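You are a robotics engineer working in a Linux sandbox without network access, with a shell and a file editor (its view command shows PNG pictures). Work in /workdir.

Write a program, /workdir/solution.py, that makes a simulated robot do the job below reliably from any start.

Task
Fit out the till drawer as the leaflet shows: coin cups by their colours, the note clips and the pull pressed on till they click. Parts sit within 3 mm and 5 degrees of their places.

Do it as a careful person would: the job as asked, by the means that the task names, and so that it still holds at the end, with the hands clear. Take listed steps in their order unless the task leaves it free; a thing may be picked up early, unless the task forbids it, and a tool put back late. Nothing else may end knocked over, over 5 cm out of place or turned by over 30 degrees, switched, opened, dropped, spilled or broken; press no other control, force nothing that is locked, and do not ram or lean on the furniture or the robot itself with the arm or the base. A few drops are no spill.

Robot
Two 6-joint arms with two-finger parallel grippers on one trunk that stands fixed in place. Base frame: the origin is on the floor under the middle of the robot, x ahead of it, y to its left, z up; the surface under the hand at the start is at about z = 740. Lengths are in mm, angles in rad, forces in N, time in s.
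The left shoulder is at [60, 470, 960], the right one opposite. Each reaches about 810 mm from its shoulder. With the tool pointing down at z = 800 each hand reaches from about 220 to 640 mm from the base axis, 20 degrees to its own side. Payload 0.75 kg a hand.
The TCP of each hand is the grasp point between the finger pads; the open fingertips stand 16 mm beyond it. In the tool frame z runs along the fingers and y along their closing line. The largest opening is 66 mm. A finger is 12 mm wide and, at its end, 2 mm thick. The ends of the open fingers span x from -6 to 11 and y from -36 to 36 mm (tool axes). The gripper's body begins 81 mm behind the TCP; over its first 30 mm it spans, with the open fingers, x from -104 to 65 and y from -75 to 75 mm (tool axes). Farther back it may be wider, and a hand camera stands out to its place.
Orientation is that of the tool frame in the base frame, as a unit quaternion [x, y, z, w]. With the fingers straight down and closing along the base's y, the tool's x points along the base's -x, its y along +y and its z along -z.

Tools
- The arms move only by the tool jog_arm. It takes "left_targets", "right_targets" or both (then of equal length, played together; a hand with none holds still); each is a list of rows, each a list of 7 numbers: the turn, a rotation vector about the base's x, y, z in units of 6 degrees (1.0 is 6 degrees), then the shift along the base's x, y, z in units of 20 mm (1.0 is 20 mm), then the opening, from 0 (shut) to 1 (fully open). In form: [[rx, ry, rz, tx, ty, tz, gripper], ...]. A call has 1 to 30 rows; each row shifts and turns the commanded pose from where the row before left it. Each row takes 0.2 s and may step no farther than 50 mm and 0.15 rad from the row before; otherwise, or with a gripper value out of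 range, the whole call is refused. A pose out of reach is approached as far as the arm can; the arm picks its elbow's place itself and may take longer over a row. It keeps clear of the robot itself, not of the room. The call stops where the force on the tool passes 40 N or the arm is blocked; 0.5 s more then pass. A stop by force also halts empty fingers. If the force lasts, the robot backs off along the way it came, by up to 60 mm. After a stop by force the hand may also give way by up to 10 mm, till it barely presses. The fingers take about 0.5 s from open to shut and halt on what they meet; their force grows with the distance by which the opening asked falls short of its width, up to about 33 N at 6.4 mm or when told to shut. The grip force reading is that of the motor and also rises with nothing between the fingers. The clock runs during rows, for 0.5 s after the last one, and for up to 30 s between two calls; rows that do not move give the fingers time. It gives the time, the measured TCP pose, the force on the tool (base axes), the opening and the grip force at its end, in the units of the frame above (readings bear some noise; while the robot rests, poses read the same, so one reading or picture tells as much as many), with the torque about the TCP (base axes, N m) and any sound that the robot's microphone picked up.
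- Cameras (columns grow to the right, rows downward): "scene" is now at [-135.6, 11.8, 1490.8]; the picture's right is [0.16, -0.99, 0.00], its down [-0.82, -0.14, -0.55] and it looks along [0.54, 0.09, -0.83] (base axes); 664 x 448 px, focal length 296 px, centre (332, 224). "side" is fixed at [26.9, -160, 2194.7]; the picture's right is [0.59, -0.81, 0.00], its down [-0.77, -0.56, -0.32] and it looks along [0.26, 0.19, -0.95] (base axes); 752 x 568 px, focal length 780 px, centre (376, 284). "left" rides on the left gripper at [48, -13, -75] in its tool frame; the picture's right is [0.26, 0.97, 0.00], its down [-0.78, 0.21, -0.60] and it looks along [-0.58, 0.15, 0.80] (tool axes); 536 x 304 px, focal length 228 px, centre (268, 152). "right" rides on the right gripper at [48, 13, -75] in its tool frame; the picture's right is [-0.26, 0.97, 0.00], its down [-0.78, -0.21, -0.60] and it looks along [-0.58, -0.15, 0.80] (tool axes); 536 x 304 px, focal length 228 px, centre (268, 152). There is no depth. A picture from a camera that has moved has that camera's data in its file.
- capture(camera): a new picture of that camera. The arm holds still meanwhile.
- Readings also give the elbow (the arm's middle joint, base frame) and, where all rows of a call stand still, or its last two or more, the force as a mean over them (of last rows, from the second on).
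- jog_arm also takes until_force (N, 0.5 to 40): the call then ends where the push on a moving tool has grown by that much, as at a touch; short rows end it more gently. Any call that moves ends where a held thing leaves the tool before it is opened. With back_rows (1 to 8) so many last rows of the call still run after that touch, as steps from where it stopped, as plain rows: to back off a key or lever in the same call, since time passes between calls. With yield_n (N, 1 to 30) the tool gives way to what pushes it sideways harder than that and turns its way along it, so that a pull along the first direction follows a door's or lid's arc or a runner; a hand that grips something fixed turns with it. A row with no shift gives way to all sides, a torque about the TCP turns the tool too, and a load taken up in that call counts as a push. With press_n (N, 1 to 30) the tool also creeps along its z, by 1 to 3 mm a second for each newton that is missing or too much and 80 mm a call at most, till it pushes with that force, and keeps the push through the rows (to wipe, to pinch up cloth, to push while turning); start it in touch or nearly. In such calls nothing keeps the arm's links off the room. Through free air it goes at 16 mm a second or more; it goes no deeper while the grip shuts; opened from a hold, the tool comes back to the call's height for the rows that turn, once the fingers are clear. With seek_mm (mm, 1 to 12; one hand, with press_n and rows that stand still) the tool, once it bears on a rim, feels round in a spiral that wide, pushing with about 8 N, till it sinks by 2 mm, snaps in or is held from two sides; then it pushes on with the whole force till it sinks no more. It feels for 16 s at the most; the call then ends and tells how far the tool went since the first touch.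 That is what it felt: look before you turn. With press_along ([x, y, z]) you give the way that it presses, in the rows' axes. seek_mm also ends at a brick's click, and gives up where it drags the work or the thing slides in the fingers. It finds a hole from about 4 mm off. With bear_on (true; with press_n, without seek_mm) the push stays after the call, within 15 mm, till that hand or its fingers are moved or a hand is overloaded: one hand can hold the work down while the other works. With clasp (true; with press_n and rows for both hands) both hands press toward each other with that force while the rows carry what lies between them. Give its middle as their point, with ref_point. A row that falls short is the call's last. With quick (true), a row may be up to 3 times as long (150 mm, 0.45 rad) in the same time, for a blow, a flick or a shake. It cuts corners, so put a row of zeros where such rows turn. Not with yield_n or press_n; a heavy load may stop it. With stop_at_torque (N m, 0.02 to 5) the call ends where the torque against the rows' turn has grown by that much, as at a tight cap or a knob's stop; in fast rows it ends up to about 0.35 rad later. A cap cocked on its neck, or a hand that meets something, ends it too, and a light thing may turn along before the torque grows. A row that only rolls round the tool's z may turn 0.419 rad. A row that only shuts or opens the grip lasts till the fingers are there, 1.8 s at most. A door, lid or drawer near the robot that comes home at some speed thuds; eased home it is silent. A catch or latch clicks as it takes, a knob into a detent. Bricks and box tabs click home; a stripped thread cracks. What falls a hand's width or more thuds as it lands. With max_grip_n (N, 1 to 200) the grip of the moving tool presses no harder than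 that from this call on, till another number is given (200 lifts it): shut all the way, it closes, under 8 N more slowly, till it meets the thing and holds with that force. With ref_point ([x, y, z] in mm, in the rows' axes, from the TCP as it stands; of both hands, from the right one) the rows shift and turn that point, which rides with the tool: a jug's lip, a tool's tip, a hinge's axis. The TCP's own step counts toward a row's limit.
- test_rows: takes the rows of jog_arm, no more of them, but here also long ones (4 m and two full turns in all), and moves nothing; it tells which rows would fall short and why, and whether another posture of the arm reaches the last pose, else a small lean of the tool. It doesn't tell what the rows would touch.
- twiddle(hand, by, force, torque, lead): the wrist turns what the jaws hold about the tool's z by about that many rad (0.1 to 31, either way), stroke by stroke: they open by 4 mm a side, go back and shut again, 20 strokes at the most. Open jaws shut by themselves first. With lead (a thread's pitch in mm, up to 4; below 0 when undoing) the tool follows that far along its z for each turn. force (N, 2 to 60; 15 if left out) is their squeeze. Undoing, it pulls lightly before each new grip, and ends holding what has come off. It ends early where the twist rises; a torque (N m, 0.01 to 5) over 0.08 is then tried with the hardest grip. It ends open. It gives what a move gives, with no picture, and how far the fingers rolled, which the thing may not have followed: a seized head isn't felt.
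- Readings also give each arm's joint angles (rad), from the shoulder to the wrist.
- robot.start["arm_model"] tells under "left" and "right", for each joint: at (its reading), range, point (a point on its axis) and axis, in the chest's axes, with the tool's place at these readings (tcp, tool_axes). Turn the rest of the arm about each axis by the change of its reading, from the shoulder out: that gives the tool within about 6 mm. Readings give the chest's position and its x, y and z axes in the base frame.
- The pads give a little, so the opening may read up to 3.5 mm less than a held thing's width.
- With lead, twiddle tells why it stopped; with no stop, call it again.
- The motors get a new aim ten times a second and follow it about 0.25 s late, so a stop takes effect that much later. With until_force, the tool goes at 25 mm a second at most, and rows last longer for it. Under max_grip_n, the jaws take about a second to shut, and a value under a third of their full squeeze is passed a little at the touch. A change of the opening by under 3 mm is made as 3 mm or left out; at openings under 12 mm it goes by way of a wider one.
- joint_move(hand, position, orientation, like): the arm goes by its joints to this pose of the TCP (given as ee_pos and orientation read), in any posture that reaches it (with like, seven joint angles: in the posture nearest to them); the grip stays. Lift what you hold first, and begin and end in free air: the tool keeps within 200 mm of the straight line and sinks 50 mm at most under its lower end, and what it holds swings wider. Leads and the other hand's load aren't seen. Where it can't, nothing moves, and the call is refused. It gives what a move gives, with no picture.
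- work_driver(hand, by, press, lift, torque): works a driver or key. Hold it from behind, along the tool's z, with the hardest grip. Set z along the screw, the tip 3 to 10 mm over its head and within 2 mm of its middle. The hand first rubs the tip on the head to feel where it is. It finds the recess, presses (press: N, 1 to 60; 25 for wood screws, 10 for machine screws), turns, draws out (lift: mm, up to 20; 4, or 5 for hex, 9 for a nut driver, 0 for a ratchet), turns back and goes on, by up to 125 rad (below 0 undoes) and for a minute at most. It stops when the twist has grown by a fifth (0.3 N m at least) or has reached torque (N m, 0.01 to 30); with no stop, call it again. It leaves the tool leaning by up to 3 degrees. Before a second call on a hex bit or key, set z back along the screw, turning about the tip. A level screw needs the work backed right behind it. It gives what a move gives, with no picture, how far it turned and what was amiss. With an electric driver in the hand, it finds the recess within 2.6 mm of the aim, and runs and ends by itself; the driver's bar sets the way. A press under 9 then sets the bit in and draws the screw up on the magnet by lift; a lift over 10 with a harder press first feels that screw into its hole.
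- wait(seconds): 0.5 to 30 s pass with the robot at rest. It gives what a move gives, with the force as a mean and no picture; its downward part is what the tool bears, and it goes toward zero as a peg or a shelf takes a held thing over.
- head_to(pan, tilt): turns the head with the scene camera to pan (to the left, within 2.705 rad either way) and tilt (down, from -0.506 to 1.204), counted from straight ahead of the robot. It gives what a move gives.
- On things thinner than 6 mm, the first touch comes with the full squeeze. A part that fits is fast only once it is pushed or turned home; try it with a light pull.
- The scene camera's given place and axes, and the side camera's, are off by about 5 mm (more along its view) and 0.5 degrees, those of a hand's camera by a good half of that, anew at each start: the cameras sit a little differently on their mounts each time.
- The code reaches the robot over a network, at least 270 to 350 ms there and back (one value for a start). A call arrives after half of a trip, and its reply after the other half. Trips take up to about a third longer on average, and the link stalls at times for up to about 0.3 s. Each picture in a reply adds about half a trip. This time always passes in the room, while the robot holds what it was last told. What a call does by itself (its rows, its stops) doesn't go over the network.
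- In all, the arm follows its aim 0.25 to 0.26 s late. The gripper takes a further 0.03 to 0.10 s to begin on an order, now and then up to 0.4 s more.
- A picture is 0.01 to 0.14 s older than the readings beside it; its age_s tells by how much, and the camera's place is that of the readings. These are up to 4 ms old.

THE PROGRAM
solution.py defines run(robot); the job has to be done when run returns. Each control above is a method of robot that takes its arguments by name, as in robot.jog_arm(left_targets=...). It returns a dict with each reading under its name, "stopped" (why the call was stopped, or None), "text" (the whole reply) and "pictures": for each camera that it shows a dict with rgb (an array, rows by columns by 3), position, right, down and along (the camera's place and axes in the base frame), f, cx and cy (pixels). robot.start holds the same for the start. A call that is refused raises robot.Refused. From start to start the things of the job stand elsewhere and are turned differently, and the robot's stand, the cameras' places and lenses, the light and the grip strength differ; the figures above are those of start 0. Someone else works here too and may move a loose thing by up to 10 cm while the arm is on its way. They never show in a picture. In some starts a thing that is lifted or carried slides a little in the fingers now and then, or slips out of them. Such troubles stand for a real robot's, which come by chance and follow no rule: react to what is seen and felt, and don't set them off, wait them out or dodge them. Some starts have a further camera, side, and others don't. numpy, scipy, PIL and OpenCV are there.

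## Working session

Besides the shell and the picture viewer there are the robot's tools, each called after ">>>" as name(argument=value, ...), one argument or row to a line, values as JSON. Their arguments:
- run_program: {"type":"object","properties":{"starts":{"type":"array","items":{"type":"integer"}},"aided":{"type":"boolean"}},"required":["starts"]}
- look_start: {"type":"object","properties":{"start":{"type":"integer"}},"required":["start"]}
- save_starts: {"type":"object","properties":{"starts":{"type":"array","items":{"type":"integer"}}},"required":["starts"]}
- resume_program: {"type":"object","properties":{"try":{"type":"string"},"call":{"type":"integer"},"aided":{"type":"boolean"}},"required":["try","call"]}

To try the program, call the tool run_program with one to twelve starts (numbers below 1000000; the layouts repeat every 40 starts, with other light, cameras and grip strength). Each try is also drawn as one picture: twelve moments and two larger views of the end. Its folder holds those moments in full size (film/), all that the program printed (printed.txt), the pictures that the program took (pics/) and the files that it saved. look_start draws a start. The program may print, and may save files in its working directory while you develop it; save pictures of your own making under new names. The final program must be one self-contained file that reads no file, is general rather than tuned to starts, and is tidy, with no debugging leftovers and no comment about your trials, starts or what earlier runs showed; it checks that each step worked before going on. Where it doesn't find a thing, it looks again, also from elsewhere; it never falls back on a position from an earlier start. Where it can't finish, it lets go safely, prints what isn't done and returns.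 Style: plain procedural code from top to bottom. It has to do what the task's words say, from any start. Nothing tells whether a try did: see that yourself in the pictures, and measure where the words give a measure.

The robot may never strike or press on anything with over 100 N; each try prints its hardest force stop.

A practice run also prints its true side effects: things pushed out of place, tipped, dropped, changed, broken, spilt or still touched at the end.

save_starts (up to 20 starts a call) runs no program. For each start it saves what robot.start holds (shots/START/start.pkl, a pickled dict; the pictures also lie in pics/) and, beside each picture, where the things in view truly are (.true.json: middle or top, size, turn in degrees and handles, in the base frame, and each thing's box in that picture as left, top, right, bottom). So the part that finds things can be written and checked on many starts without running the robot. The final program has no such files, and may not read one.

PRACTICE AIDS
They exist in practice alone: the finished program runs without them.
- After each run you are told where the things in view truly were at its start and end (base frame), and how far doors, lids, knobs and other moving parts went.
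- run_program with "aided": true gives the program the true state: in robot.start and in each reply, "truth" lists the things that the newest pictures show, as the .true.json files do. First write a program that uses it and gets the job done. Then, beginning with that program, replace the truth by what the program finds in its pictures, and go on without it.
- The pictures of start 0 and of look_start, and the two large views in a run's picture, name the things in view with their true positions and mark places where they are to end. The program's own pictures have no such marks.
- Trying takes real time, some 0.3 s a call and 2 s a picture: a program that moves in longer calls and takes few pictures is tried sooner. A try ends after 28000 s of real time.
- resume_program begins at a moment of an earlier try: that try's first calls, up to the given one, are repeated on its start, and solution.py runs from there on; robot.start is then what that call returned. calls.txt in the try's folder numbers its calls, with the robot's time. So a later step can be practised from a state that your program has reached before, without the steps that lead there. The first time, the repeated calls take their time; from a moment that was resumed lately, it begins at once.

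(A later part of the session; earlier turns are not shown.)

```bash
cd /workdir && cat src/16_job.py && cat src/11_kinds.py
```

```text
# ---------------------------------------------------------------- the job

def set_up(robot):
    vars(world).update(robot=robot, clicks=0, begun=False, overhang=0, unsought=False, last_trouble=None)
    world.upper_arm = solid([block(-30, 85, -35, 35, -20, 330)], 'black', 14)
    world.forearm = solid([block(-30, 30, -35, 35, -30, 320)], 'black', 10)
    world.arms = [add_arm('left', 1, robot.start), add_arm('right', -1, robot.start)]
    world.box_room = solid([block(-175, 175, -170, 140, 0, 60)], 'birch', 40)
    add_node('platform', None, np.eye(4), spread_of(0, 0), solid([block(-300, PLATFORM, -650, 650, 700, PLATFORM_TOP)], 'black', 40))
    world.kinds = make_kinds()
    world.places = list_places()
    world.box, *world.fixtures = (add_thing(world.kinds[name]) for name in ('box', 'leaflet', 'rail', 'rack'))
    world.parts = [add_thing(place.kind) for place in world.places]
    for name in {part.name for part in world.parts}:
        study(world.kinds[name])
    for arm in world.arms:
        joint_move(arm, parking(arm))
        arm.parked = True
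    robot.head_to(pan=.05, tilt=.93)
    world.scene = add_node('scene', None, np.eye(4), spread_of((5, 5, 8), .5))
    world.scene.M = camera_frame(snap(world.scene))
    world.first_cov, world.first_frames = world.cov.copy(), [node.M for node in world.nodes]


def forget_all():
    """Goes back to what was known before the first look."""
    world.cov = world.first_cov.copy()
    for node, M in zip(world.nodes, world.first_frames):
        node.M = M
    for arm in world.arms:
        arm.offset, arm.slack = np.zeros((2, 6))
        imagine(arm)


def calibrate():
    """Learns the errors of joints and cameras from looks at the box. That holds only if the box has stood still meanwhile."""
    box, scene = world.box, world.scene
    first_view = inv(pose(scene)) @ pose(box)
    for arm in world.arms:
        look(arm.camera)
        for distance in (280, 240, 200, 180, 180, 180):
            go_and_see(pose(box)[:3, 3] + [*rng.normal(size=2) * 30, 25], [box], [arm], distance, distance / 5)
            look(arm.camera, box)
        dev_note('offsets', arm.name, arm.offset / DEG, np.sqrt(np.diag(world.cov)[arm.slot]) / DEG)  # dev
        park(arm)
        snap(scene)
        fit = match(scene, box, pose(scene) @ first_view, box.kind.leeway / 4)
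        dev_fit(scene, box, fit, 'still')  # dev
        if quality(fit) < box.kind.fair or np.abs(apply(frame_of(fit.twist), RIM) - RIM).max() > 2.5:
            raise Trouble('the box has been moved')


def survey():
    """Finds the things."""
    for arm in world.arms:
        park(arm)
    forget_all()
    snap(world.scene)
    outline_table(world.scene)
    detect(world.scene, [world.box, *world.fixtures])
    detect(world.scene, [part for part in world.parts if part.kind.plain])
    if world.box.M is None:
        raise Trouble('the box was not found')
    calibrate()
    for fixture in world.fixtures[1:]:
        if known(fixture):
            explore(pose(fixture)[:3, 3])
    take_stock()
    world.begun, world.overhang = True, 60
    dev_survey()  # dev
    return True


def recover():
    """Gets the hands up and away from whatever they were at."""
    for arm in world.arms:
        if arm.M[Z, Z] < -.4 and arm.M[Z, 3] < TABLE + 100:
            if not arm.held and arm.opening < arm.width:
                set_fingers(arm, arm.width + 10)
            lift(arm, TABLE + 125 - arm.M[Z, 3])


def try_to(step, *details):
    """Takes a step and gives its outcome. Whatever goes wrong in it, it says so and gets the hands clear."""
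    for action in (lambda: step(*details), recover, recover):
        try:
            return action()
        except Exception as trouble:
            if not isinstance(trouble, Trouble): dev_note('CRASH', traceback.format_exc())  # dev
            complain(trouble)


def fetch(place, whim):
    """Takes up a loose part that suits the place, once the box is in reach and clear of strays. Gives the arm that holds it, or None."""
    parts = strays() or [part for part in loose_parts() if part.kind is place.kind]
    if not parts:
        world.unsought = True
        raise Trouble('no %s is to be found' % place.kind.name)
    for part in parts:
        if part.kind is place.kind and certainty(part) > 3 and height(part, place) < 2.5 and np.abs(miss(part, place)).max() < 5 and not is_adrift(part, place):
            return expect_in(place, part, 2)
        if part.misses > 2:
            return make_room(part, world.places[place.number:])
        if part.kind is not place.kind:
            return move_aside(part, [(world.box_room, pose(world.box))])
    onward, awkward = onward_costs(place), reach_costs(pose(world.box)[None], place, 0)[0] > 5
    if not strays() and (onward.min() == np.inf or awkward and place.box_tries <= whim):
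        bring_box(world.places[place.number:])
        place.box_tries += 1
        return None
    part, arm, index, extra = best_pick(parts, onward, whim)
    if not take(part, arm, index, extra):
        return None
    if astray(part, place) < 8 and height(part, place) < place.kind.entry + 2 and not draw_out(arm, place):
        return leave_in(arm, place)
    take_up(arm)
    return arm


def advance(place, whim):
    """Does the next thing that brings a part nearer to the place. True once the part is home."""
    find_lost()
    if place.part is None:
        arm = next((arm for arm in world.arms if arm.held), None) or fetch(place, whim)
        if arm is None:
            return False
        part = arm.held
        if part.kind is not place.kind or strays():
            return put_away(arm)
        costs = direct_costs(arm, place)
        dev_note('direct', costs)  # dev
        if change_grip(arm, place, costs.min() - 2):
            return False
        if costs.min() == np.inf:
            return put_away(arm)
        seat(arm, place, place.kind.alike[costs.argmin()])
    return place.part is not None and finish(place)


def next_place():
    return next((place for place in world.places if not place.done), None)


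def work_on(place):
    place.done = try_to(advance, place, place.tries // 5)
    place.tries += 1


def rest_arms():
    if known(world.box):
        empty_hands()
    for arm in world.arms:
        park(arm)
    return True


def do_job():
    if not any(try_to(survey) for _ in range(5)):
        return
    any(try_to(bring_box, world.places) is not None for _ in range(3))
    while (place := next_place()) and place.tries < 35:
        work_on(place)
    if known(world.box) and over_table(apply(pose(world.box), RIM)).min() < -15:
        any(try_to(bring_box, []) is not None for _ in range(3))


def run(robot):
    set_up(robot)
    do_job()
    any(try_to(rest_arms) for _ in range(3))
    left_over = [place.kind.name for place in world.places if not place.done]
    print('Not done: ' + ', '.join(left_over) if left_over else 'The till drawer is fitted out.')
# ---------------------------------------------------------------- the kinds of things, and how a hand can hold them

PAD, TIP = np.array([2.3, 0, 11]), np.array([2.6, 0, 16])
PASSING, SETTING_DOWN, HOPELESS, RUN_UP = 6., 6., 40., 27.


def grasps_on(shape, sites):
    """All ways to pinch a shape. A site is (point between the pads, closing direction, width, cost)."""
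    rows = []
    for point, across, width, cost in sites:
        base = shift(*point)
        base[:3, :3] = Rotation.align_vectors([across], [[0, 1, 0]])[0].as_matrix()
        rows += [(base @ spin(Y, lean) @ spin(Z, turn) @ shift(*-PAD), width, cost)
                 for lean in np.arange(0, 360, 15) * DEG for turn in (0, np.pi)]
    frames, widths, costs = map(np.array, zip(*rows))
    clear = np.all([hand_room(arm, frames, widths + 2, [(shape, np.eye(4))], 2, -np.inf) > .5 for arm in world.arms], 0)
    return Record(frames=frames[clear], widths=widths[clear], costs=costs[clear])


def make_kind(name, shape, sites=(), turns=(np.eye(4),), landings=(), alike=(), unlike=(), **more):
    """turns: the ways it can be set on the table, the usual ones first. landings: more ways in which it may end a fall.
    homes: the frames it can have in its holder. crossing: how high it meets a second edge, and the twists to weave by there.
    Turned by a frame in alike it is the same; by one in unlike it only looks much the same. tumbles: more of those, after a fall."""
    traits = dict(usual=1, plain=True, force=200, holder=None, least=16, sure=.42, fair=.38, faint=.35, push=12, crossing=None,
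                  snaps=False, tumbles=(), probing=0, yaws=(-np.pi, np.pi), leeway=spread_of((6, 6, .5), (.4, .4, min(8, 300 / shape.radius))))
    return Record(name=name, shape=shape, grasps=grasps_on(shape, sites) if sites else None, unlike=unlike,
                  rests=[resting(shape, turn) for turn in turns], landings=[resting(shape, turn) for turn in landings],
                  alike=np.array([np.eye(4), *alike]), **{**traits, **more})


def make_kinds():
    ex, ey, ez = np.eye(3)
    upright, half = [np.eye(4)], [spin(axis, np.pi) for axis in (X, Y, Z)]
    flat, aside = ([spin(axis, s * np.pi / 2) for s in (-1, 1)] for axis in (X, Y))

    swing = [(0, .5, 0, 0, 0, 0), (.65, 0, 0, 0, 0, 1 / 160), (.2, 0, 0, 0, 0, 0)]
    sway = [(.45, 0, 0, 0, 0, 0), (0, .5, 0, 0, 0, 0), (0, 0, 0, 0, 0, .003)]

    def board(name, shape, spots, turns, **more):
        _, thick, tall = shape.high - shape.low
        sites = [((x, 0, s * (tall / 2 - 9)), ey, round(thick), (x / 70) ** 2) for x in spots for s in (-1, 1)]
        sites += [((x, s * (5 - thick / 4), 0), ez, tall, 2 + (x / 70) ** 2) for x in spots for s in (-1, 1)]
        homes = np.array([shift(0, y, 4 + tall / 2) @ turn for y in np.arange(-170, 171, 2) for turn in upright + half[2:]])
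        pokes = [((x, 0, tall / 2), np.pi / 2) for x in spots]
        return make_kind(name, shape, sites, turns, holder='rack', homes=homes, pokes=pokes,
                         leeway=spread_of((5, 5, 2), (1, 1, 2)), **more)

    walls = [((x, 111, 34), ey, 10, 0) for x in (-130, -88, -56, -16, 16, 56, 88, 130)] + [((0, 111, 40), ey, 10, 1)]
    walls += [((x, y, 44), ex, 11, 0) for x in (-146.5, 146.5) for y in (-91, -53, -5, 40, 85)]
    kinds = [make_kind('box', box_shape(), walls, least=60, fair=.47, leeway=spread_of((7, 7, .1), (.03, .03, 2))),
             make_kind('leaflet', leaflet_shape(), yaws=(-2.1, -1), sure=.35, probing=50, leeway=spread_of((10, 10, .5), (.4, .6, 3))),
             make_kind('rack', rack_shape(), sure=.22), make_kind('rail', rail_shape(), sure=.35),
             board('long divider', divider_shape(290, SHORT_SLOTS, 1, 'walnut'), (-96, -48, -18, 18, 48, 96), flat,
                   landings=upright + half[:1], alike=half[2:], unlike=half[:1], usual=0, entry=46, guided=40, push=0),
             board('short divider', divider_shape(208, (-87, -31), -1, 'birch'), (-59, -10, 20, 50, 78), flat,
                   landings=upright + half[:1], unlike=half, usual=0, entry=34, guided=30, crossing=(13, swing)),
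             board('front', front_shape(), (-90, -45, 0, 45, 90), upright + flat, unlike=half[2:], entry=46, guided=40)]
    sites = [(np.multiply(point, s), *more) for s in (-1, 1) for point, *more in
             [((0, 0, 14.5), ey, 49, 0), ((0, 0, 13.5), ex, 32, .5), ((12, 0, 0), ey, 49, 2), ((0, 19, 0), ex, 32, 2),
              ((16, 0, 0), ey, 49, 4)]]
    pokes = [((0, 23 * s, 20), np.pi / 2) for s in (-1, 1)] + [((14.5 * s, 0, 20), 0) for s in (-1, 1)]
    tumbles = flat + aside + [turn @ spin(Z, np.pi / 2) for turn in upright + half[:1] + flat + aside]
    kinds += [make_kind(colour + ' cup', cup_shape(colour), sites, upright + [flat[0], aside[0], half[0]], alike=half[2:],
                        unlike=half[:1], tumbles=tumbles, faint=.25, entry=40, guided=37, crossing=(26, sway), pokes=pokes,
                        force=15, push=0, plain=colour != 'grey')
              for colour in ('red', 'yellow', 'grey')]
    sites = [((0, 0, 14.3), ex, 20, 1.5), ((0, 0, 13.3), ey, 16.4, 0), ((0, 0, 16), ey, 16.4, 2),
             ((0, 0, -10.5), ey, 16.4, 4), ((0, 0, 6), ex, 20, 2), ((0, 5, 3), ez, 27, 4)]
    sites += [((0, y, z), across, width, 2) for y, z in [(-36, -8.3), (-60, -18.3)] for across, width in [(ex, 16.2), ((0, -.385, .923), 2.7)]]
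    kinds.append(make_kind('note clip', clip_shape(), sites, aside + [spin(X, -12.5 * DEG), spin(X, 155 * DEG)], holder='rail',
                           homes=np.array([shift(x, 0, 27.3) @ turn for x in np.arange(-100, 101, 2) for turn in upright + half[2:]]),
                           landings=flat[:1], usual=2, plain=False, entry=10.5, guided=7.5, crossing=(7, sway),
                           pokes=[((0, 0, 16.5), yaw) for yaw in (0, np.pi / 2)], push=28, snaps=True))
    sites = [((x, -10, z), ey, 10, abs(x) / 10) for x in (-7, 0, 7) for z in (-6, 6)]
    sites += [((x, -7, 0), ez, 15.6, 2 + abs(x) / 20) for x in (-30, 0, 30)] + [((x, 4.5, 0), ex, 12, 3) for x in (-24, 24)]
    kinds.append(make_kind('pull', pull_shape(), sites, upright + flat[1:], alike=half[1:2], entry=8, guided=5, push=0, snaps=True))
    return {kind.name: kind for kind in kinds}


def list_places():
    """The leaflet's steps: which kind of part goes where in the box, and along which way.
    Cups come in on a slant, down to a bend. That sets the first of two against its wall, and the second beside this mate.
    The pull leans out a little, which keeps the inner finger off the front."""
    ex, ey, ez = np.eye(3)
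    places = []

    def add(name, M, way=-ez, wall=0 * ex, beyond=0 * ex, bend=0, mate=None):
        kind = world.kinds[name]
        setting = SETTING_DOWN + 3 * (1 - np.eye(2))[:, None] + 6 * (np.arange(len(kind.rests)) >= kind.usual)[:, None]
        places.append(Record(number=len(places), kind=kind, M=M, way=way, wall=wall, beyond=beyond, aim=beyond, bend=bend, mate=mate,
                             part=None, clicks=0, done=False, tries=0, box_tries=0, passing=np.full(2, PASSING), setting=setting))

    for y in LONG_SLOTS[::-1]:
        add('long divider', shift(0, y, FLOOR + 13))
    for x in SHORT_SLOTS:
        add('short divider', shift(x, 6, FLOOR + 13) @ spin(Z, np.pi / 2))
    add('front', shift(0, FRONT_SLOT, FLOOR + 23))
    for k, colour in enumerate(3 * ['red'] + 3 * ['yellow'] + 2 * ['grey']):
        side = -1 if k < 6 else 1
        add(colour + ' cup', shift(NOTCHES[k // 2] + side * (16.5, -16.5)[k % 2], np.mean(LONG_SLOTS), FLOOR + 20),
            wall=side * ex, beyond=(2.3, .4)[k % 2] * side * ex, bend=(9, 28)[k % 2], mate=(None, places[-1])[k % 2])
    for x in NOTCHES:
        add('note clip', shift(x, 111, 36))
    add('pull', shift(0, FRONT_SLOT, FLOOR + 23) @ spin(X, 3 * DEG) @ shift(y=-13), ey)
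    return places


def add_thing(kind):
    return add_node(kind.name, None, None, spread_of(0, 0), kind.shape, kind=kind, seen=None, last=None,
                    misses=0, inspected=False, leads=np.zeros(0))
```

```bash
cd /workdir && cat src/10_look.py
```

```text
# ---------------------------------------------------------------- looking for things and at things

def snap(camera):
    reply = world.robot.capture(camera=camera.name)
    shot, arm = reply['pictures'][camera.name], camera.parent
    camera.pic = picture(shot)
    dev_snap(camera, reply)  # dev
    if arm:
        arm.q = sharpen(arm.side, arm.q, arm.lens, shot['position'])
        imagine(arm)
    return shot


def quality(fit):
    return 0 if fit is None or fit.count <= 16 or fit.surprise > 40 else (fit.score + fit.weakest) / 2


def seated_spread(place, depth):
    """The spread of a part that is guided in its place but may stand that far out; and the frame that it is counted in."""
    along, radius = np.abs(place.way), place.kind.shape.radius
    tilts = np.minimum(np.where(along, 40, 57 * depth) / radius, 4)
    return spread_of(np.where(along, depth, .5 + 2 * np.abs(place.wall) * (place.mate is None)), tilts), pose(world.box) @ shift(*place.M[:3, 3])


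def leeway(thing):
    """How a thing may have shifted unseen: a spread, and the frame that it is counted in."""
    arm = arm_of(thing)
    if arm:
        return spread_of((7, .2, 7), (.3, 8, .3)), arm.M @ shift(*PAD)
    if thing.parent is world.box:
        return next(seated_spread(place, 6) for place in world.places if place.part is thing)
    return free_play(thing.kind, pose(thing)), None


def is_sunk(thing, fit):
    """Whether the fit would put a seated part through the box's floor."""
    return thing.parent is world.box and apply(thing.M @ frame_of(fit.twist), thing.shape.corners)[..., Z].min() < FLOOR - 4.5


def best_fit(camera, thing):
    """Fits the thing where it is expected. Where that goes badly it looks wider, and then whether the thing has shifted."""
    fit = match(camera, thing)
    if fit is None or fit.count <= thing.kind.least:
        return None
    dev_fit(camera, thing, fit)  # dev

    def bettered(spread):
        again = max((match(camera, thing, spread=spread) for _ in range(2)), key=quality)
        dev_fit(camera, thing, again, 'again')  # dev
        better = quality(again) > max(quality(fit) + .06, thing.kind.fair)
        return again if better and again.count > .6 * fit.count and not is_sunk(thing, again) else None

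    if quality(fit) < .58:
        fit = bettered(3 * relation(thing, camera)[1]) or fit
    if quality(fit) < .56 or fit.surprise > 20:
        kept = world.cov.copy()
        loosen(thing, *leeway(thing))
        shifted = bettered(None)
        if shifted:
            return shifted
        world.cov = kept
    return fit


def own_edges(edges, rival):
    """Which of the edge points lie on no edge of the rival."""
    apart = edges.pixels[:, None] - rival.pixels
    return ~((np.abs((apart * rival.normal).sum(2)) < 2) & (norm(apart, axis=2) < 20) & (np.abs(edges.normal @ rival.normal.T) > .85)).any(1)


def turned_play(shape, turn):
    """The spread of a shape that is turned in its place; next to none where that leaves its outline the same."""
    change = norm((np.abs(turn[:3, :3]) - np.eye(3)) @ shape.high)
    return spread_of(np.clip(change, .05, 4), np.clip(change, .02, 4))


def turn_round(camera, thing, M):
    """Weighs frame M against those that look much the same, by the edges in which they differ. True if one of them wins."""
    leads, own = [], match(camera, thing, M, spread_of(.05, .02))
    for turn in thing.unlike:
        fits = [own, match(camera, thing, M @ turn, turned_play(thing.shape, turn))]
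        if None in fits:
            return False
        leads.append(np.subtract(*[(a.trust - thing.kind.faint)[own_edges(a.edges, b.edges)].sum() for a, b in (fits, fits[::-1])]))
    thing.leads = thing.leads + np.array(leads)
    dev_note('  way round', thing.name, np.round(leads, 1), np.round(thing.leads, 1))  # dev
    if thing.leads.min() > -2.5:
        return False
    turn = thing.unlike[thing.leads.argmin()]
    change = np.eye(len(world.cov))
    change[thing.slot, thing.slot] = adjoint(inv(turn))
    thing.M, thing.leads, world.cov = thing.M @ turn, 0 * thing.leads, change @ world.cov @ change.T
    loosen(thing, turned_play(thing.shape, turn))
    return True


def certainty(thing):
    """By how much the thing's way round leads over the others."""
    return thing.leads.min(initial=np.inf)


def follow(camera, thing):
    """Learns the thing's place from the last picture. True if it is seen, False if it is gone, None if that can't be told."""
    fit = best_fit(camera, thing)
    for _ in range(2):
        if fit and fit.score > .35 and camera.parent and certainty(thing) < 15 and turn_round(camera, thing, pose(thing) @ frame_of(fit.twist)):
            fit = best_fit(camera, thing)
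        else:
            break
    thing.quality = quality(fit)
    if thing.quality > thing.kind.fair:
        learn(thing, camera, fit)
        return True
    return False if fit and fit.count > 2 * thing.kind.least else None


def look(camera, *things):
    """Takes a picture and follows the box and the things in it. Tells whether the last of them is seen."""
    snap(camera)
    seen = None
    for thing in [world.box] * (known(world.box) and all(thing is not world.box for thing in things)) + list(things):
        seen = thing.seen = follow(camera, thing)
    dev_done(camera)  # dev
    return seen


def detect(camera, things):
    """Looks in the last picture for those of the things whose place isn't known, and gives the ones found.
    The surest finds are taken first."""
    missing = [thing for thing in dict(zip(map(id, things), things)).values() if thing.M is None]
    samples = list({thing.name: thing for thing in missing}.values()) * (1 if camera.parent else 2)
    finds = [(*find, thing.kind) for thing in samples for find in judge_all(camera, thing)]
    dev_note('  finds', camera.name, {n.name: sorted([round(float(f[0]), 2) for f in finds if f[2].name == n.name])[:-5:-1] for n in missing})  # dev
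    for score, M, kind in sorted(finds, key=lambda find: -find[0]):
        thing = next((thing for thing in missing if thing.kind is kind and thing.M is None), None)
        if thing is None or score < kind.sure - .06 * (camera.parent is None):
            continue
        points, taken = apply(M, kind.shape.inner), [t for t in world.fixtures + world.parts if known(t) and t.name != kind.holder]
        if np.mean(room_around(points, [(t.shape, pose(t)) for t in taken], 5, -np.inf) < 4) > (.2 if kind.grasps else .5):
            continue
        put(thing, None, M, free_play(kind, M) + spread_of((6, 6, 0), (0, 0, 1)))
        thing.unlike = [*kind.unlike, *kind.tumbles * world.begun]
        thing.leads, thing.doubts = np.zeros(len(thing.unlike)), 0
        thing.seen = follow(camera, thing)
        dev_note('  detect', thing.name, round(score, 2), M[:3, 3].round(), thing.seen)  # dev
        if not thing.seen and kind.grasps:
            thing.M = None
    dev_done(camera)  # dev
    return list(filter(known, missing))


def corner_doubt(thing, spread, weights=np.eye(3)):
    """How unsure the thing's worst corner is in its worst direction."""
    slopes = [weights @ adjoint(shift(*-corner))[:3] for corner in (thing.shape.low, thing.shape.high)]
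    return max(np.linalg.eigvalsh(J @ spread @ J.T)[-1] for J in slopes) ** .5


def view_gain(camera, things):
    """How much a picture would tell about the things."""
    view, gain = inv(pose(camera)), 0
    for thing in things:
        M = view @ pose(thing)
        others = neighbours(camera, thing, M)
        edges = visible_edges(camera.pic, thing.shape, M, others, view[:3, Z])
        info = edges.slope.T @ edges.slope / (4 + len(edges.index) / 30) * (len(edges.index) > 1.5 * thing.kind.least)
        before = relation(thing, camera)[1] + spread_of(.3, .2)
        after = inv(inv(before) + info)
        gain += np.linalg.slogdet(before @ inv(after))[1] / 2 + 6 * np.log(corner_doubt(thing, before) / corner_doubt(thing, after))
        if certainty(thing) < 4:
            rival = visible_edges(camera.pic, thing.shape, M @ thing.unlike[thing.leads.argmin()], others, view[:3, Z])
            gain += min(own_edges(edges, rival).sum() + own_edges(rival, edges).sum(), 40) / 4
    return gain


def views_of(arm, target, distance, field):
    """Tool frames from which the hand's camera sees a point within a field between the fingers, and their costs."""
    count = 2500
    turns, aims = rng.uniform(-np.pi, np.pi, (2, count)), rng.uniform([-field, -.3, 1], [field, field - .25, 1], (count, 3))
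    frames = spin(Z, turns[0]) @ spin(Y, np.pi - rng.uniform(0, 1.1, count)) @ spin(Z, turns[1])
    spots = apply(arm.camera.M, aims * rng.uniform(.8, 1.3, (count, 1)) * distance)
    rays = unit(apply(frames, (spots - arm.camera.M[:3, 3])[:, None])[:, 0])
    frames[:, :3, 3] = target - apply(frames, spots[:, None])[:, 0]
    away = np.abs(backward(arm.side, frames) - arm.q).max(1)
    costs = np.where(rays[:, Z] < -.45, .4 * strain(arm, frames) + .7 * away + rays[:, Z], np.inf)
    best = cheapest(costs + rng.uniform(0, 8, count), 80)
    return frames[best], costs[best]


def go_and_see(target, things=(), arms=None, distance=170, margin=22):
    """Brings the camera of a free hand to where it sees the most of the things. Gives that camera."""
    choices = []
    for arm in arms or [arm for arm in world.arms if not arm.held]:
        frames, costs = views_of(arm, target, distance, .4 if things else .1)
        if len(frames) == 0:
            continue
        arm.opening, was = 66., arm.opening
        clear = arm_room(arm, backward(arm.side, frames), margin + 1) > margin
        arm.opening = was
        for M, cost in list(zip(frames[clear], costs[clear]))[:20]:
            imagine(arm, M)
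            choices.append((cost + arm.parked - view_gain(arm.camera, things), arm, M))
        imagine(arm)
    if not choices:
        if distance > 330:
            raise Trouble('no place to look from')
        return go_and_see(target, things, arms, 1.3 * distance, margin)
    _, arm, M = min(choices, key=lambda choice: choice[0])
    if not other(arm).held:
        park(other(arm))
    arm.opening = 66.
    travel(arm, M)
    return arm.camera


def inspect(thing, *also):
    """Looks at a thing from a good place."""
    camera = go_and_see(apply(pose(thing), thing.shape.middle), [thing, *also], distance=130 + .4 * thing.shape.radius)
    return look(camera, *also, thing)


def confirm(part):
    """Looks from close by at a part that seems to be found. If it is not surely there, that picture is searched for it."""
    for tries_left in (2, 1, 0):
        try:
            camera = go_and_see(apply(pose(part), part.shape.middle), [part], distance=150 + .5 * part.shape.radius, margin=45)
        except Trouble:
            break
        seen = look(camera, part)
        if seen and judge(camera, part, pose(part))[0] > part.kind.sure - .05:
            dev_note('  confirmed', part.name, judge(camera, part, pose(part))[0])  # dev
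            part.doubts = -1
            return
        dev_note('  unconfirmed', part.name, part.seen, judge(camera, part, pose(part))[0])  # dev
        M, part.M = part.M, None
        if not tries_left or not detect(camera, [part]) and not seen:
            break
        if part.M is None:
            put(part, None, M, free_play(part.kind, M))
    part.M = None


def in_sight(camera, points):
    """Which of the points the last picture shows from near enough, and clear of its rim and the fingers."""
    local = apply(inv(pose(camera)), points)
    clear = cv2.erode(colour_map(camera, 'open'), np.ones((51, 51)), borderValue=0)
    return (local[:, Z] > 0) & (norm(local, axis=1) < 370) & (sample(clear, project(camera.pic, local)) > .5)


def explore(*spots):
    """Looks at the first of the spots for all that is missing. Gives the spots that are still to be seen."""
    spots = np.array(spots)
    unseen = norm(spots - spots[0], axis=1) > 60
    try:
        camera = go_and_see(spots[0], distance=235, margin=55)
    except Trouble:
        return spots[unseen]
    review(camera)
    unseen &= ~in_sight(camera, spots)
    detect(camera, [world.box, *world.fixtures])
    for part in detect(camera, world.parts):
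        if world.begun or not part.kind.plain or part.quality < .55:
            confirm(part)
    return spots[unseen]


def loose_parts():
    return [part for part in world.parts if part.M is not None and part.parent is None]


def strays():
    return [part for part in loose_parts() if in_box(apply(pose(part), part.shape.skin)).any()]


def review(camera):
    """Takes a picture and checks all the loose parts that it shows. What is missed more often than seen is gone."""
    things = loose_parts()
    look(camera, *filter(known, world.fixtures[1:]), *things)
    for thing in things:
        thing.doubts = max(thing.doubts + {True: -1, False: 1, None: 0}[thing.seen], -1)
        if thing.doubts > 0:
            dev_note('  gone', thing.name)  # dev
            lose(thing)


def find_lost():
    """Looks for what has gone missing since the last search."""
    unsought = world.unsought
    if not known(world.box):
        search([world.box])
    if not known(world.box):
        raise Trouble('the box was not found')
    if unsought:
        search(world.parts)


def search(things):
    """Finds the things whose place isn't known: with the head's camera, then with the hands' all over the table."""
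    for arm in world.arms:
        park(arm)
    look(world.scene)
    check_box()
    detect(world.scene, [thing for thing in things if thing.kind.plain and not may_be_perched(thing.kind)])
    missing = {thing.name: thing.kind for thing in things if thing.M is None}
    hints = [suggest(world.scene, kind) for kind in missing.values()]
    spots = [thing.last[:3, 3] * [1, 1, 0] + [0, 0, TABLE] for thing in things if thing.M is None and thing.last is not None]
    spots += [frames[k][:3, 3] for k in range(6) for frames in hints if k < len(frames)]
    spots += [(x, y, TABLE) for y in range(540, -541, -180) for x in (280, 460, 640)]
    spots = np.vstack([spots, rng.uniform([200, -650, TABLE], [750, 650, TABLE], (400, 3))])
    spots = spots[over_table(spots) > -world.overhang / 2]
    while len(spots) and not all(map(known, things)):
        spots = explore(*spots)
    world.unsought = False


def take_stock():
    """Makes sure of all the loose parts. What no hand's camera has seen, or the head's camera misses now, is looked at."""
    for arm in world.arms:
        park(arm)
    look(world.scene, *loose_parts())
    for part in loose_parts():
        part.doubts = max(part.doubts, 0 if part.seen is False else -1)
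    for searches_left in (2, 1, 0):
        for part in loose_parts():
            if known(part) and part.doubts >= 0:
                explore(pose(part)[:3, 3])
        if all(map(known, world.fixtures + world.parts)) or not searches_left:
            break
        search(world.fixtures + world.parts)
```

```bash
cd /workdir && cat src/14_box.py src/08_reach.py && cat dev/t93.py dev/t92.py && grep -n "leaflet" src/*.py
```

```text
# ---------------------------------------------------------------- sliding the box within reach

def check_box():
    """Where the last picture has missed the box, the head's camera decides whether it is gone."""
    box, first = world.box, world.box.quality
    if known(box) and box.seen is False and not look(world.scene, box) and max(first, box.quality) < .35:
        lose(box)
        raise Trouble('the box is not where it was')


def see_box(camera, *things):
    """Like look, for a picture that must show the box."""
    loosen(world.box, spread_of((.3, .3, 0), (0, 0, .06)))
    seen = look(camera, *things)
    check_box()
    return seen


def roomy(arm, frames, openings, place):
    """Some of the tool frames, counted from the box, that have room when the parts before the place are in."""
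    bodies = [(world.box.shape, np.eye(4))] + [(earlier.kind.shape, earlier.M) for earlier in world.places[:place.number]]
    down = frames[:, Z, Z] < -.45
    frames = frames[down][hand_room(arm, frames[down], np.resize(openings, len(frames))[down], bodies, 3, 0) > .5]
    return frames[rng.permutation(len(frames))[:60]]


def clear_of_leaflet(frames):
    """At which tool frames the hand stays in front of the leaflet's plane."""
    leaflet = world.fixtures[0]
    plane = np.array([0, -.838, .545, 0]) @ inv(pose(leaflet)) @ frames if known(leaflet) else np.array([0, 0, 0, np.inf])
    return (plane[..., :3] @ HAND_CORNERS.T).min(-1) + plane[..., 3] > 10


def reach_costs(spots, place, passing=PASSING):
    """How awkward a place is for the arms, with the box at each of the frames. The table must be under the place."""
    def least(arm, frames, openings, run_up=0):
        frames = roomy(arm, frames, openings, place)
        strains = np.max([descent_strain(arm, spots[:, None] @ shift(y=-back) @ frames) for back in {0, run_up}], 0)
        return strains.min(1, initial=HOPELESS, where=clear_of_leaflet(spots[:, None] @ frames))

    kind, firm = place.kind, place.kind.grasps.costs < 2
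    grasps = np.vstack([shift(y=-1.5 * place.way[Y]) @ place.M @ turn @ kind.grasps.frames[firm] for turn in kind.alike])
    sides = [np.sign(pose(part)[Y, 3]) for part in loose_parts() if part.kind is kind and abs(pose(part)[Y, 3]) > 170]
    costs = np.array([least(arm, grasps, kind.grasps.widths[firm] + 4, RUN_UP * place.way[Y])
                      + passing * np.mean(np.array(sides or [0]) == -arm.side) for arm in world.arms])
    if place.way[Y]:
        costs += [least(other(arm), back_wall_grasps()[0], 26) for arm in world.arms]
    support = over_table(apply(spots @ place.M, kind.shape.corners.reshape(-1, 3))).min(1)
    return costs.min(0) + np.clip(5 - support, 0, 20)


def box_paths(goals):
    return np.array([between(pose(world.box), goal, 6) for goal in goals])


def best_spot(places, wedged=None):
    """The frame to which the box is best slid for the places, and off a wedged part, with the parts that are in the way; or None."""
    start, count, first = pose(world.box), 9000, places[:1]
    goals = start @ spin(Z, rng.uniform(-.4, .4, count))
    goals[:, :2, 3] += rng.normal(size=(count, 2)) * rng.uniform(20, 170, (count, 1))
    corners, rim = apply(goals, RIM), np.vstack([np.linspace(a, b, 14) for a, b in zip(RIM, np.roll(RIM, 1, 0))])
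    on_table = (over_table(corners) > (-45 if any(place.kind.snaps for place in first) else 10)) & (corners[..., X] > PLATFORM + 55)
    goals = goals[on_table.all(1) & (norm(goals[:, :2, 3] - [400, 0], axis=1) < 260)][:2500]
    for place in first:
        goals = goals[np.argsort(reach_costs(goals, place) >= HOPELESS, kind='stable')]
    goals = np.concatenate([[start], goals[:500]])
    swept = apply(box_paths(goals), rim)
    costs = norm(goals[:, :3, 3] - start[:3, 3], axis=1) / 100 + 6 * (np.arange(len(goals)) > 0)
    costs += np.maximum(15 - over_table(apply(goals, RIM)).min(1), 0) / 5
    blocked = []
    for thing in [fixture for fixture in world.fixtures if known(fixture)] + loose_parts():
        M = pose(thing)
        outline = ConvexHull(apply(M, thing.shape.corners.reshape(-1, 3))[:, :2]).equations
        room = (swept[..., :2] @ outline[:, :2].T + outline[:, 2]).max(3).min(2)
        blocks = (room.min(1) < min(room[0, 0] - 2, 14)) & ~in_box(M[:3, 3])
        costs += np.where(blocks, np.inf if thing.kind.grasps is None or thing.shape.radius > 100 or thing is wedged else 7, 0)
        costs += 3 * np.maximum(55 - room[:, -1], 0) * (thing is wedged)
        blocked.append((thing, blocks))
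    able = np.flatnonzero(costs < np.inf)
    costs[able] += sum(reach_costs(goals[able], place) * (1 if n else 3) for n, place in enumerate(places))
    for place in first:
        costs[0] += 100 * (onward_costs(place).min() == np.inf)
        costs[1:] += 15 * max(place.box_tries - 1, 0) * rng.random(len(goals) - 1)
    best = costs.argmin()
    dev_note('box cost', costs[0], costs[best], goals[best][:2, 3], gap(start, goals[best])[5] / DEG, [t.name for t, b in blocked if b[best]])  # dev
    return (goals[best], [thing for thing, blocks in blocked if blocks[best]]) if best else None


def grip_box(arm, grasp, width):
    arm.opening = 66.
    travel(arm, shift(z=HOVER) @ pose(world.box) @ grasp)
    see_box(arm.camera)
    arm.opening = width + 14
    slide(arm, shift(z=25) @ pose(world.box) @ grasp, 15)
    slide(arm, pose(world.box) @ grasp, 7)
    set_fingers(arm, 0, max_grip_n=200)
    loosen(world.box, spread_of((2, 2, 0), (0, 0, .7)))
    dev_note('box grip', arm.name, width, arm.width)  # dev
    if not width - 5.5 < arm.width < width + 7:
        raise Trouble('the fingers did not close on the box as they should')


def release_box(arms):
    for arm in arms:
        arm.opening = arm.width + 16
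    if arms:
        send(*map(standing, arms))
    for arm in arms:
        lift(arm)


def box_grips(goal):
    """Which hands take the box by which grasps, to slide it to a frame: both, if they can."""
    grasps, (left, right) = world.box.kind.grasps, world.arms
    frames = pose(world.box) @ grasps.frames
    around = bodies_on_table(world.box, *(place.part for place in world.places))
    costs = [stance_cost(arm, frames, grasps.widths + 14, bodies_on_table()) + grasps.costs
             + stance_cost(arm, goal @ grasps.frames, grasps.widths + 16, around) for arm in world.arms]
    span = cdist(frames[:, :3, 3], frames[:, :3, 3])
    pairs = np.where(span > 170, costs[0][:, None] + costs[1] - span / 60, np.inf)
    for i, j in zip(*np.unravel_index(cheapest(pairs.ravel(), 40), pairs.shape)):
        imagine(left, frames[i])
        left.sweep = [(0, 0, HOVER)]
        room = arm_room(right, backward(right.side, np.array([frames[j], shift(z=HOVER) @ frames[j]])), 20, bodies_of(left))
        imagine(left)
        left.sweep = ()
        if room.min() > 15:
            return [(left, i), (right, j)]
    side, index = np.unravel_index(np.argmin(costs), np.shape(costs))
    if costs[side][index] == np.inf:
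        raise Trouble('the box cannot be gripped')
    return [(world.arms[side], index)]


def slide_box(goal):
    grips = box_grips(goal)
    arms = [arm for arm, _ in grips]
    for arm in world.arms:
        park(arm)
    for arm, index in grips:
        grip_box(arm, world.box.kind.grasps.frames[index], world.box.kind.grasps.widths[index])
    start = pose(world.box)
    path = between(start, goal, 4 + int(np.abs(apply(goal, RIM) - apply(start, RIM)).max() / 12))[1:]
    holds = [inv(start) @ wanted(arm) for arm in arms]
    try:
        send(*[(arm, rows_along(arm, backward(arm.side, path @ hold))) for arm, hold in zip(arms, holds)])
    finally:
        moved = np.mean([gap(start, arm.M @ inv(hold)) for arm, hold in zip(arms, holds)], 0)
        put(world.box, None, shift(*moved[:2]) @ start @ spin(Z, moved[5]), world.box.kind.leeway)
        release_box(arms)
    see_box(arms[-1].camera)
    dev_note('slid', gap(pose(world.box), goal) * [1, 1, 1, 57, 57, 57])  # dev


def move_aside(part, keep_off):
    """Sets a part down elsewhere."""
    unusual = np.arange(len(part.kind.rests))[:, None] >= part.kind.usual
    onward = np.tile((part.kind.rest_costs + 10 * unusual).min(0), (2, 1))
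    for _ in range(5):
        _, arm, index, extra = best_pick([part], onward)
        hold = arm, part.kind.grasps.frames[index], part.kind.grasps.widths[index]
        spots = (free_spot(part, rest, [hold], keep_off) for rest, cost in zip(part.kind.rests, part.kind.rest_costs[:, index]) if cost < np.inf)
        M = next((M for M in spots if M is not None), None)
        if M is None:
            onward[int(arm is world.arms[1])] = np.inf
        elif take(part, arm, index, extra):
            take_up(arm)
            return set_down(arm, M)
    raise Trouble('the %s cannot be moved aside' % part.name)


def bring_box(places, wedged=None):
    """Slides the box to where it stands safely and the arms reach the places well, or off a wedged part. False if that is not worth it."""
    empty_hands()
    take_stock()
    for n in range(1 if wedged else 3):
        find_lost()
        spot = best_spot(places, wedged)
        if spot is None:
            return n > 0
        goal, parts = spot
        for part in parts:
            if part.misses > 2:
                make_room(part, places)
                raise Trouble('the %s is in the way of the box' % part.name)
            move_aside(part, [(world.box_room, M) for M in box_paths([goal])[0]])
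        slide_box(goal)
    return True


def make_room(part, places):
    """For a part that cannot be taken: slides the box off it, or else pushes the part."""
    part.misses = 0
    if not inspect(part):
        return lose(part)
    skin = apply(pose(part), part.shape.skin)
    beside_box = not in_box(skin.mean(0)) and room_around(skin, [(world.box.shape, pose(world.box))], 30, -np.inf).min() < 25
    if not (beside_box and bring_box(places, part)):
        nudge(part)
# ---------------------------------------------------------------- room and reach

HAND_CORNERS = np.array([(x, s * y, z) for s in (-1, 1) for xs, y, z in [
    ((-3, 8), 34, 16), ((-12, 13), 46, -5), ((-16, 16), 52, -18), ((-22, 22), 58, -32), ((-26, 65), 22, -71),
    ((-24, 24), 75, -81), ((-92,), 23, -88), ((-106,), 23, -118), ((-30, 30), 32, -215)] for x in xs])


def cheapest(costs, count):
    """The indices of up to so many finite costs, the lowest first."""
    return np.argsort(costs)[:min(count, (costs < np.inf).sum())]


def limbs(arm):
    frames = joint_frames(arm.side, backward(arm.side, arm.M))
    return [(world.upper_arm, frames[1]), (world.forearm, frames[2])]


def arm_of(node):
    return node if node is None or node.side else arm_of(node.parent)


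def other(arm):
    return world.arms[arm is world.arms[0]]


def bodies_on_table(*but):
    return [(node.shape, pose(node)) for node in world.nodes
            if node.shape is not None and known(node) and arm_of(node) is None and all(node is not b for b in but)]


def bodies_of(arm):
    """The arm with its fingers and what it holds; also shifted to where it is about to go."""
    bodies = limbs(arm) + [(node.shape, pose(node)) for node in world.nodes if node.shape is not None and arm_of(node) is arm]
    return bodies + [(shape, shift(*step) @ M) for step in arm.sweep for shape, M in bodies]


def within(points, low, high):
    return ((points > low) & (points < high)).all(-1)


def room_around(points, bodies, most, level=TABLE):
    """How much room each point has from the table's top and the bodies, up to a limit."""
    flat = points.reshape(-1, 3)
    heights = flat[:, Z].copy()
    room = np.minimum(heights - level, most)
    for shape, M in bodies:
        near = np.flatnonzero(heights < apply(M, shape.corners)[..., Z].max() + most)
        local = apply(inv(M), flat[near])
        close = within(local, shape.low - most, shape.high + most)
        near, local = near[close], local[close]
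        for corners, planes in zip(shape.corners, shape.planes) if len(near) else ():
            close = within(local, corners.min(0) - most, corners.max(0) + most)
            room[near[close]] = np.minimum(room[near[close]], distance(planes[None], local[close]))
    return room.reshape(points.shape[:-1])


def hand_room(arm, frames, openings, bodies, most=10, level=TABLE):
    """The room that the hand has at each tool frame. Its body is kept farther off than its fingers."""
    rooms = []
    for k in range(0, len(frames), 60):
        half = np.broadcast_to(openings, len(frames))[k:k + 60, None, None] / 2
        points = apply(frames[k:k + 60], arm.skin + half * arm.spreads)
        rooms.append((room_around(points, bodies, most + arm.margins.max(), level) - arm.margins).min(1))
    return np.concatenate(rooms) if rooms else np.zeros(0)


def platform_room(arm, q):
    """The robot keeps a hand, which it takes to be wide open, off its platform. The room that is left at these readings."""
    points = apply(forward(arm.side, q.T), HAND_CORNERS)
    return np.maximum(points[..., X] - PLATFORM - 20, points[..., Z] - PLATFORM_TOP).min(-1)


def strain(arm, frames):
    """How awkward each tool frame is for the arm; infinite where it is out of reach."""
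    q = backward(arm.side, frames) - arm.offset
    reach = norm(frames[..., :3, 3] - WRIST_TO_TCP * frames[..., :3, Z] - shoulder(arm.side), axis=-1)
    spare = np.minimum(q - JOINT_LOW, JOINT_HIGH - q).min(-1)
    cost = (np.maximum(reach - 545, 0) / 25) ** 2 + (np.maximum(.25 - spare, 0) / .18) ** 2 + 4 * (1 + frames[..., Z, Z])
    able, room = (spare > 0) & (reach < 591), np.zeros(reach.shape)
    room[able] = platform_room(arm, q[able])
    return np.where(room > 4, cost + .05 * q[..., 5] ** 2 + (np.maximum(16 - room, 0) / 7) ** 2, np.inf)


def descent_strain(arm, frames):
    return np.maximum(strain(arm, frames), strain(arm, shift(z=HOVER) @ frames) - 1)


def stance_cost(arm, frames, openings, bodies):
    """The cost of coming down on each tool frame and standing there with the fingers that far apart."""
    cost = descent_strain(arm, frames)
    cost[frames[:, Z, Z] > -.45] = np.inf
    able = np.flatnonzero(cost < np.inf)
    room = hand_room(arm, frames[able], np.broadcast_to(openings, len(frames))[able], bodies, 5)
    cost[able] += np.where(room > .3, (np.maximum(4 - room, 0) / 2) ** 2, np.inf)
    return cost


def arm_room(arm, path, most=25, bodies=None):
    """The room that the whole arm and what it holds have at each row of joint angles."""
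    frames = joint_frames(arm.side, path.T)
    bodies = bodies or bodies_on_table() + bodies_of(other(arm))
    room = hand_room(arm, frames[-1], max(arm.opening, arm.width), bodies, most)
    room = np.minimum(room, 2 * platform_room(arm, path - arm.offset) - 6)
    carried = [(frames[1], world.upper_arm.skin), (frames[2], world.forearm.skin)]
    if arm.held:
        carried.append((frames[-1] @ arm.held.M, arm.held.shape.skin))
    points = np.concatenate([apply(M, skin) for M, skin in carried], 1)
    return np.minimum(room, room_around(points, bodies, most).min(1))


def imagine(arm, M=None):
    """Lets the arm stand at a tool frame for the sake of planning, or puts it back where it is."""
    arm.M = forward(arm.side, arm.q + arm.offset + arm.slack) if M is None else M
from t92 import *
from multiprocessing import Pool
def job(run):
    good=first_scene(run); cam=world.scene; th=world.fixtures[0]; out=[]
    for p in (0,25,50,90):
        th.kind.probing=p; r=[]
        for _ in range(3):
            s,F=max(judge_all(cam,th),key=lambda f:f[0]); r.append((s,*F[:2,3],twist_of(F)[5]/DEG))
        out.append(r)
    return np.array(out)
with Pool(2) as p: R=np.array(p.map(job,RUNS))
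best=np.array([r.reshape(-1,4)[r[...,0].argmax()] for r in R])
ok=(norm((R[...,1:]-best[:,None,None,1:])*[1,1,4],axis=-1)<22)
print('ok',ok.mean((0,2)),'score',R[...,0].mean((0,2))); print('best scores',np.sort(best[:,0]).round(2)); print('wrong scores',np.sort(R[...,0][~ok])[-15:].round(2))
for k in range(4): print([RUNS[i][-3:]+':%d'%ok[i,k].sum() for i in range(len(R)) if ok[i,k].sum()<3])
from ck import *
from ov import loadall
def first_scene(run):
    d='/workdir/runs/'+run; load(run)
    v=[v for v in loadall(d+'/views.pkl') if v['cam']=='scene'][0]; v['rgb']=cv2.imread(f'{d}/v/{v["call"]}.png')[...,::-1]
    good=pose(world.fixtures[0]); Cg=pose(world.scene)
    world.begun,world.overhang=False,0; forget_all()
    for arm in world.arms: arm.M=parking(arm)
    world.scene.pic=picture(v); outline_table(world.scene)
    for k in world.kinds.values():
        if not hasattr(k,'tumbles'): k.tumbles=(); k.faint=.35
    return pose(world.scene)@inv(Cg)@good
RUNS=[d.split('/')[-1] for d in sorted(glob.glob('/workdir/runs/05[0134]_*'))]
if __name__=='__main__':
    ims=[]
    for run in RUNS:
        M=first_scene(run); cam=world.scene; w=colour_map(cam,'white')
        px=project(cam.pic,apply(inv(pose(cam))@M,np.array([(x,166*t,254*t) for x in np.linspace(-100,100,30) for t in np.linspace(.2,.8,30)])))
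        t=sample(cam.pic.maps['tone'],px); t=np.median(t[t[:,0]>np.median(t[:,0])],0)
        print(run[-3:],t.round(2),'%.2f'%sample(w,px).mean(),end=' | ')
        if run[-3:] in('159','164','184','185','157','145','170','181'):
            ims+=[np.ascontiguousarray(np.dstack([w*255]*3).astype('u1')[30:200,220:480])]
    mont(ims,4,1.5)
src/04_shapes.py:71:def leaflet_shape():
src/11_kinds.py:51:             make_kind('leaflet', leaflet_shape(), yaws=(-2.1, -1), sure=.35, probing=50, leeway=spread_of((10, 10, .5), (.4, .6, 3))),
src/11_kinds.py:81:    """The leaflet's steps: which kind of part goes where in the box, and along which way.
src/14_box.py:27:def clear_of_leaflet(frames):
src/14_box.py:28:    """At which tool frames the hand stays in front of the leaflet's plane."""
src/14_box.py:29:    leaflet = world.fixtures[0]
src/14_box.py:30:    plane = np.array([0, -.838, .545, 0]) @ inv(pose(leaflet)) @ frames if known(leaflet) else np.array([0, 0, 0, np.inf])
src/14_box.py:39:        return strains.min(1, initial=HOPELESS, where=clear_of_leaflet(spots[:, None] @ frames))
src/16_job.py:12:    world.box, *world.fixtures = (add_thing(world.kinds[name]) for name in ('box', 'leaflet', 'rail', 'rack'))
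```

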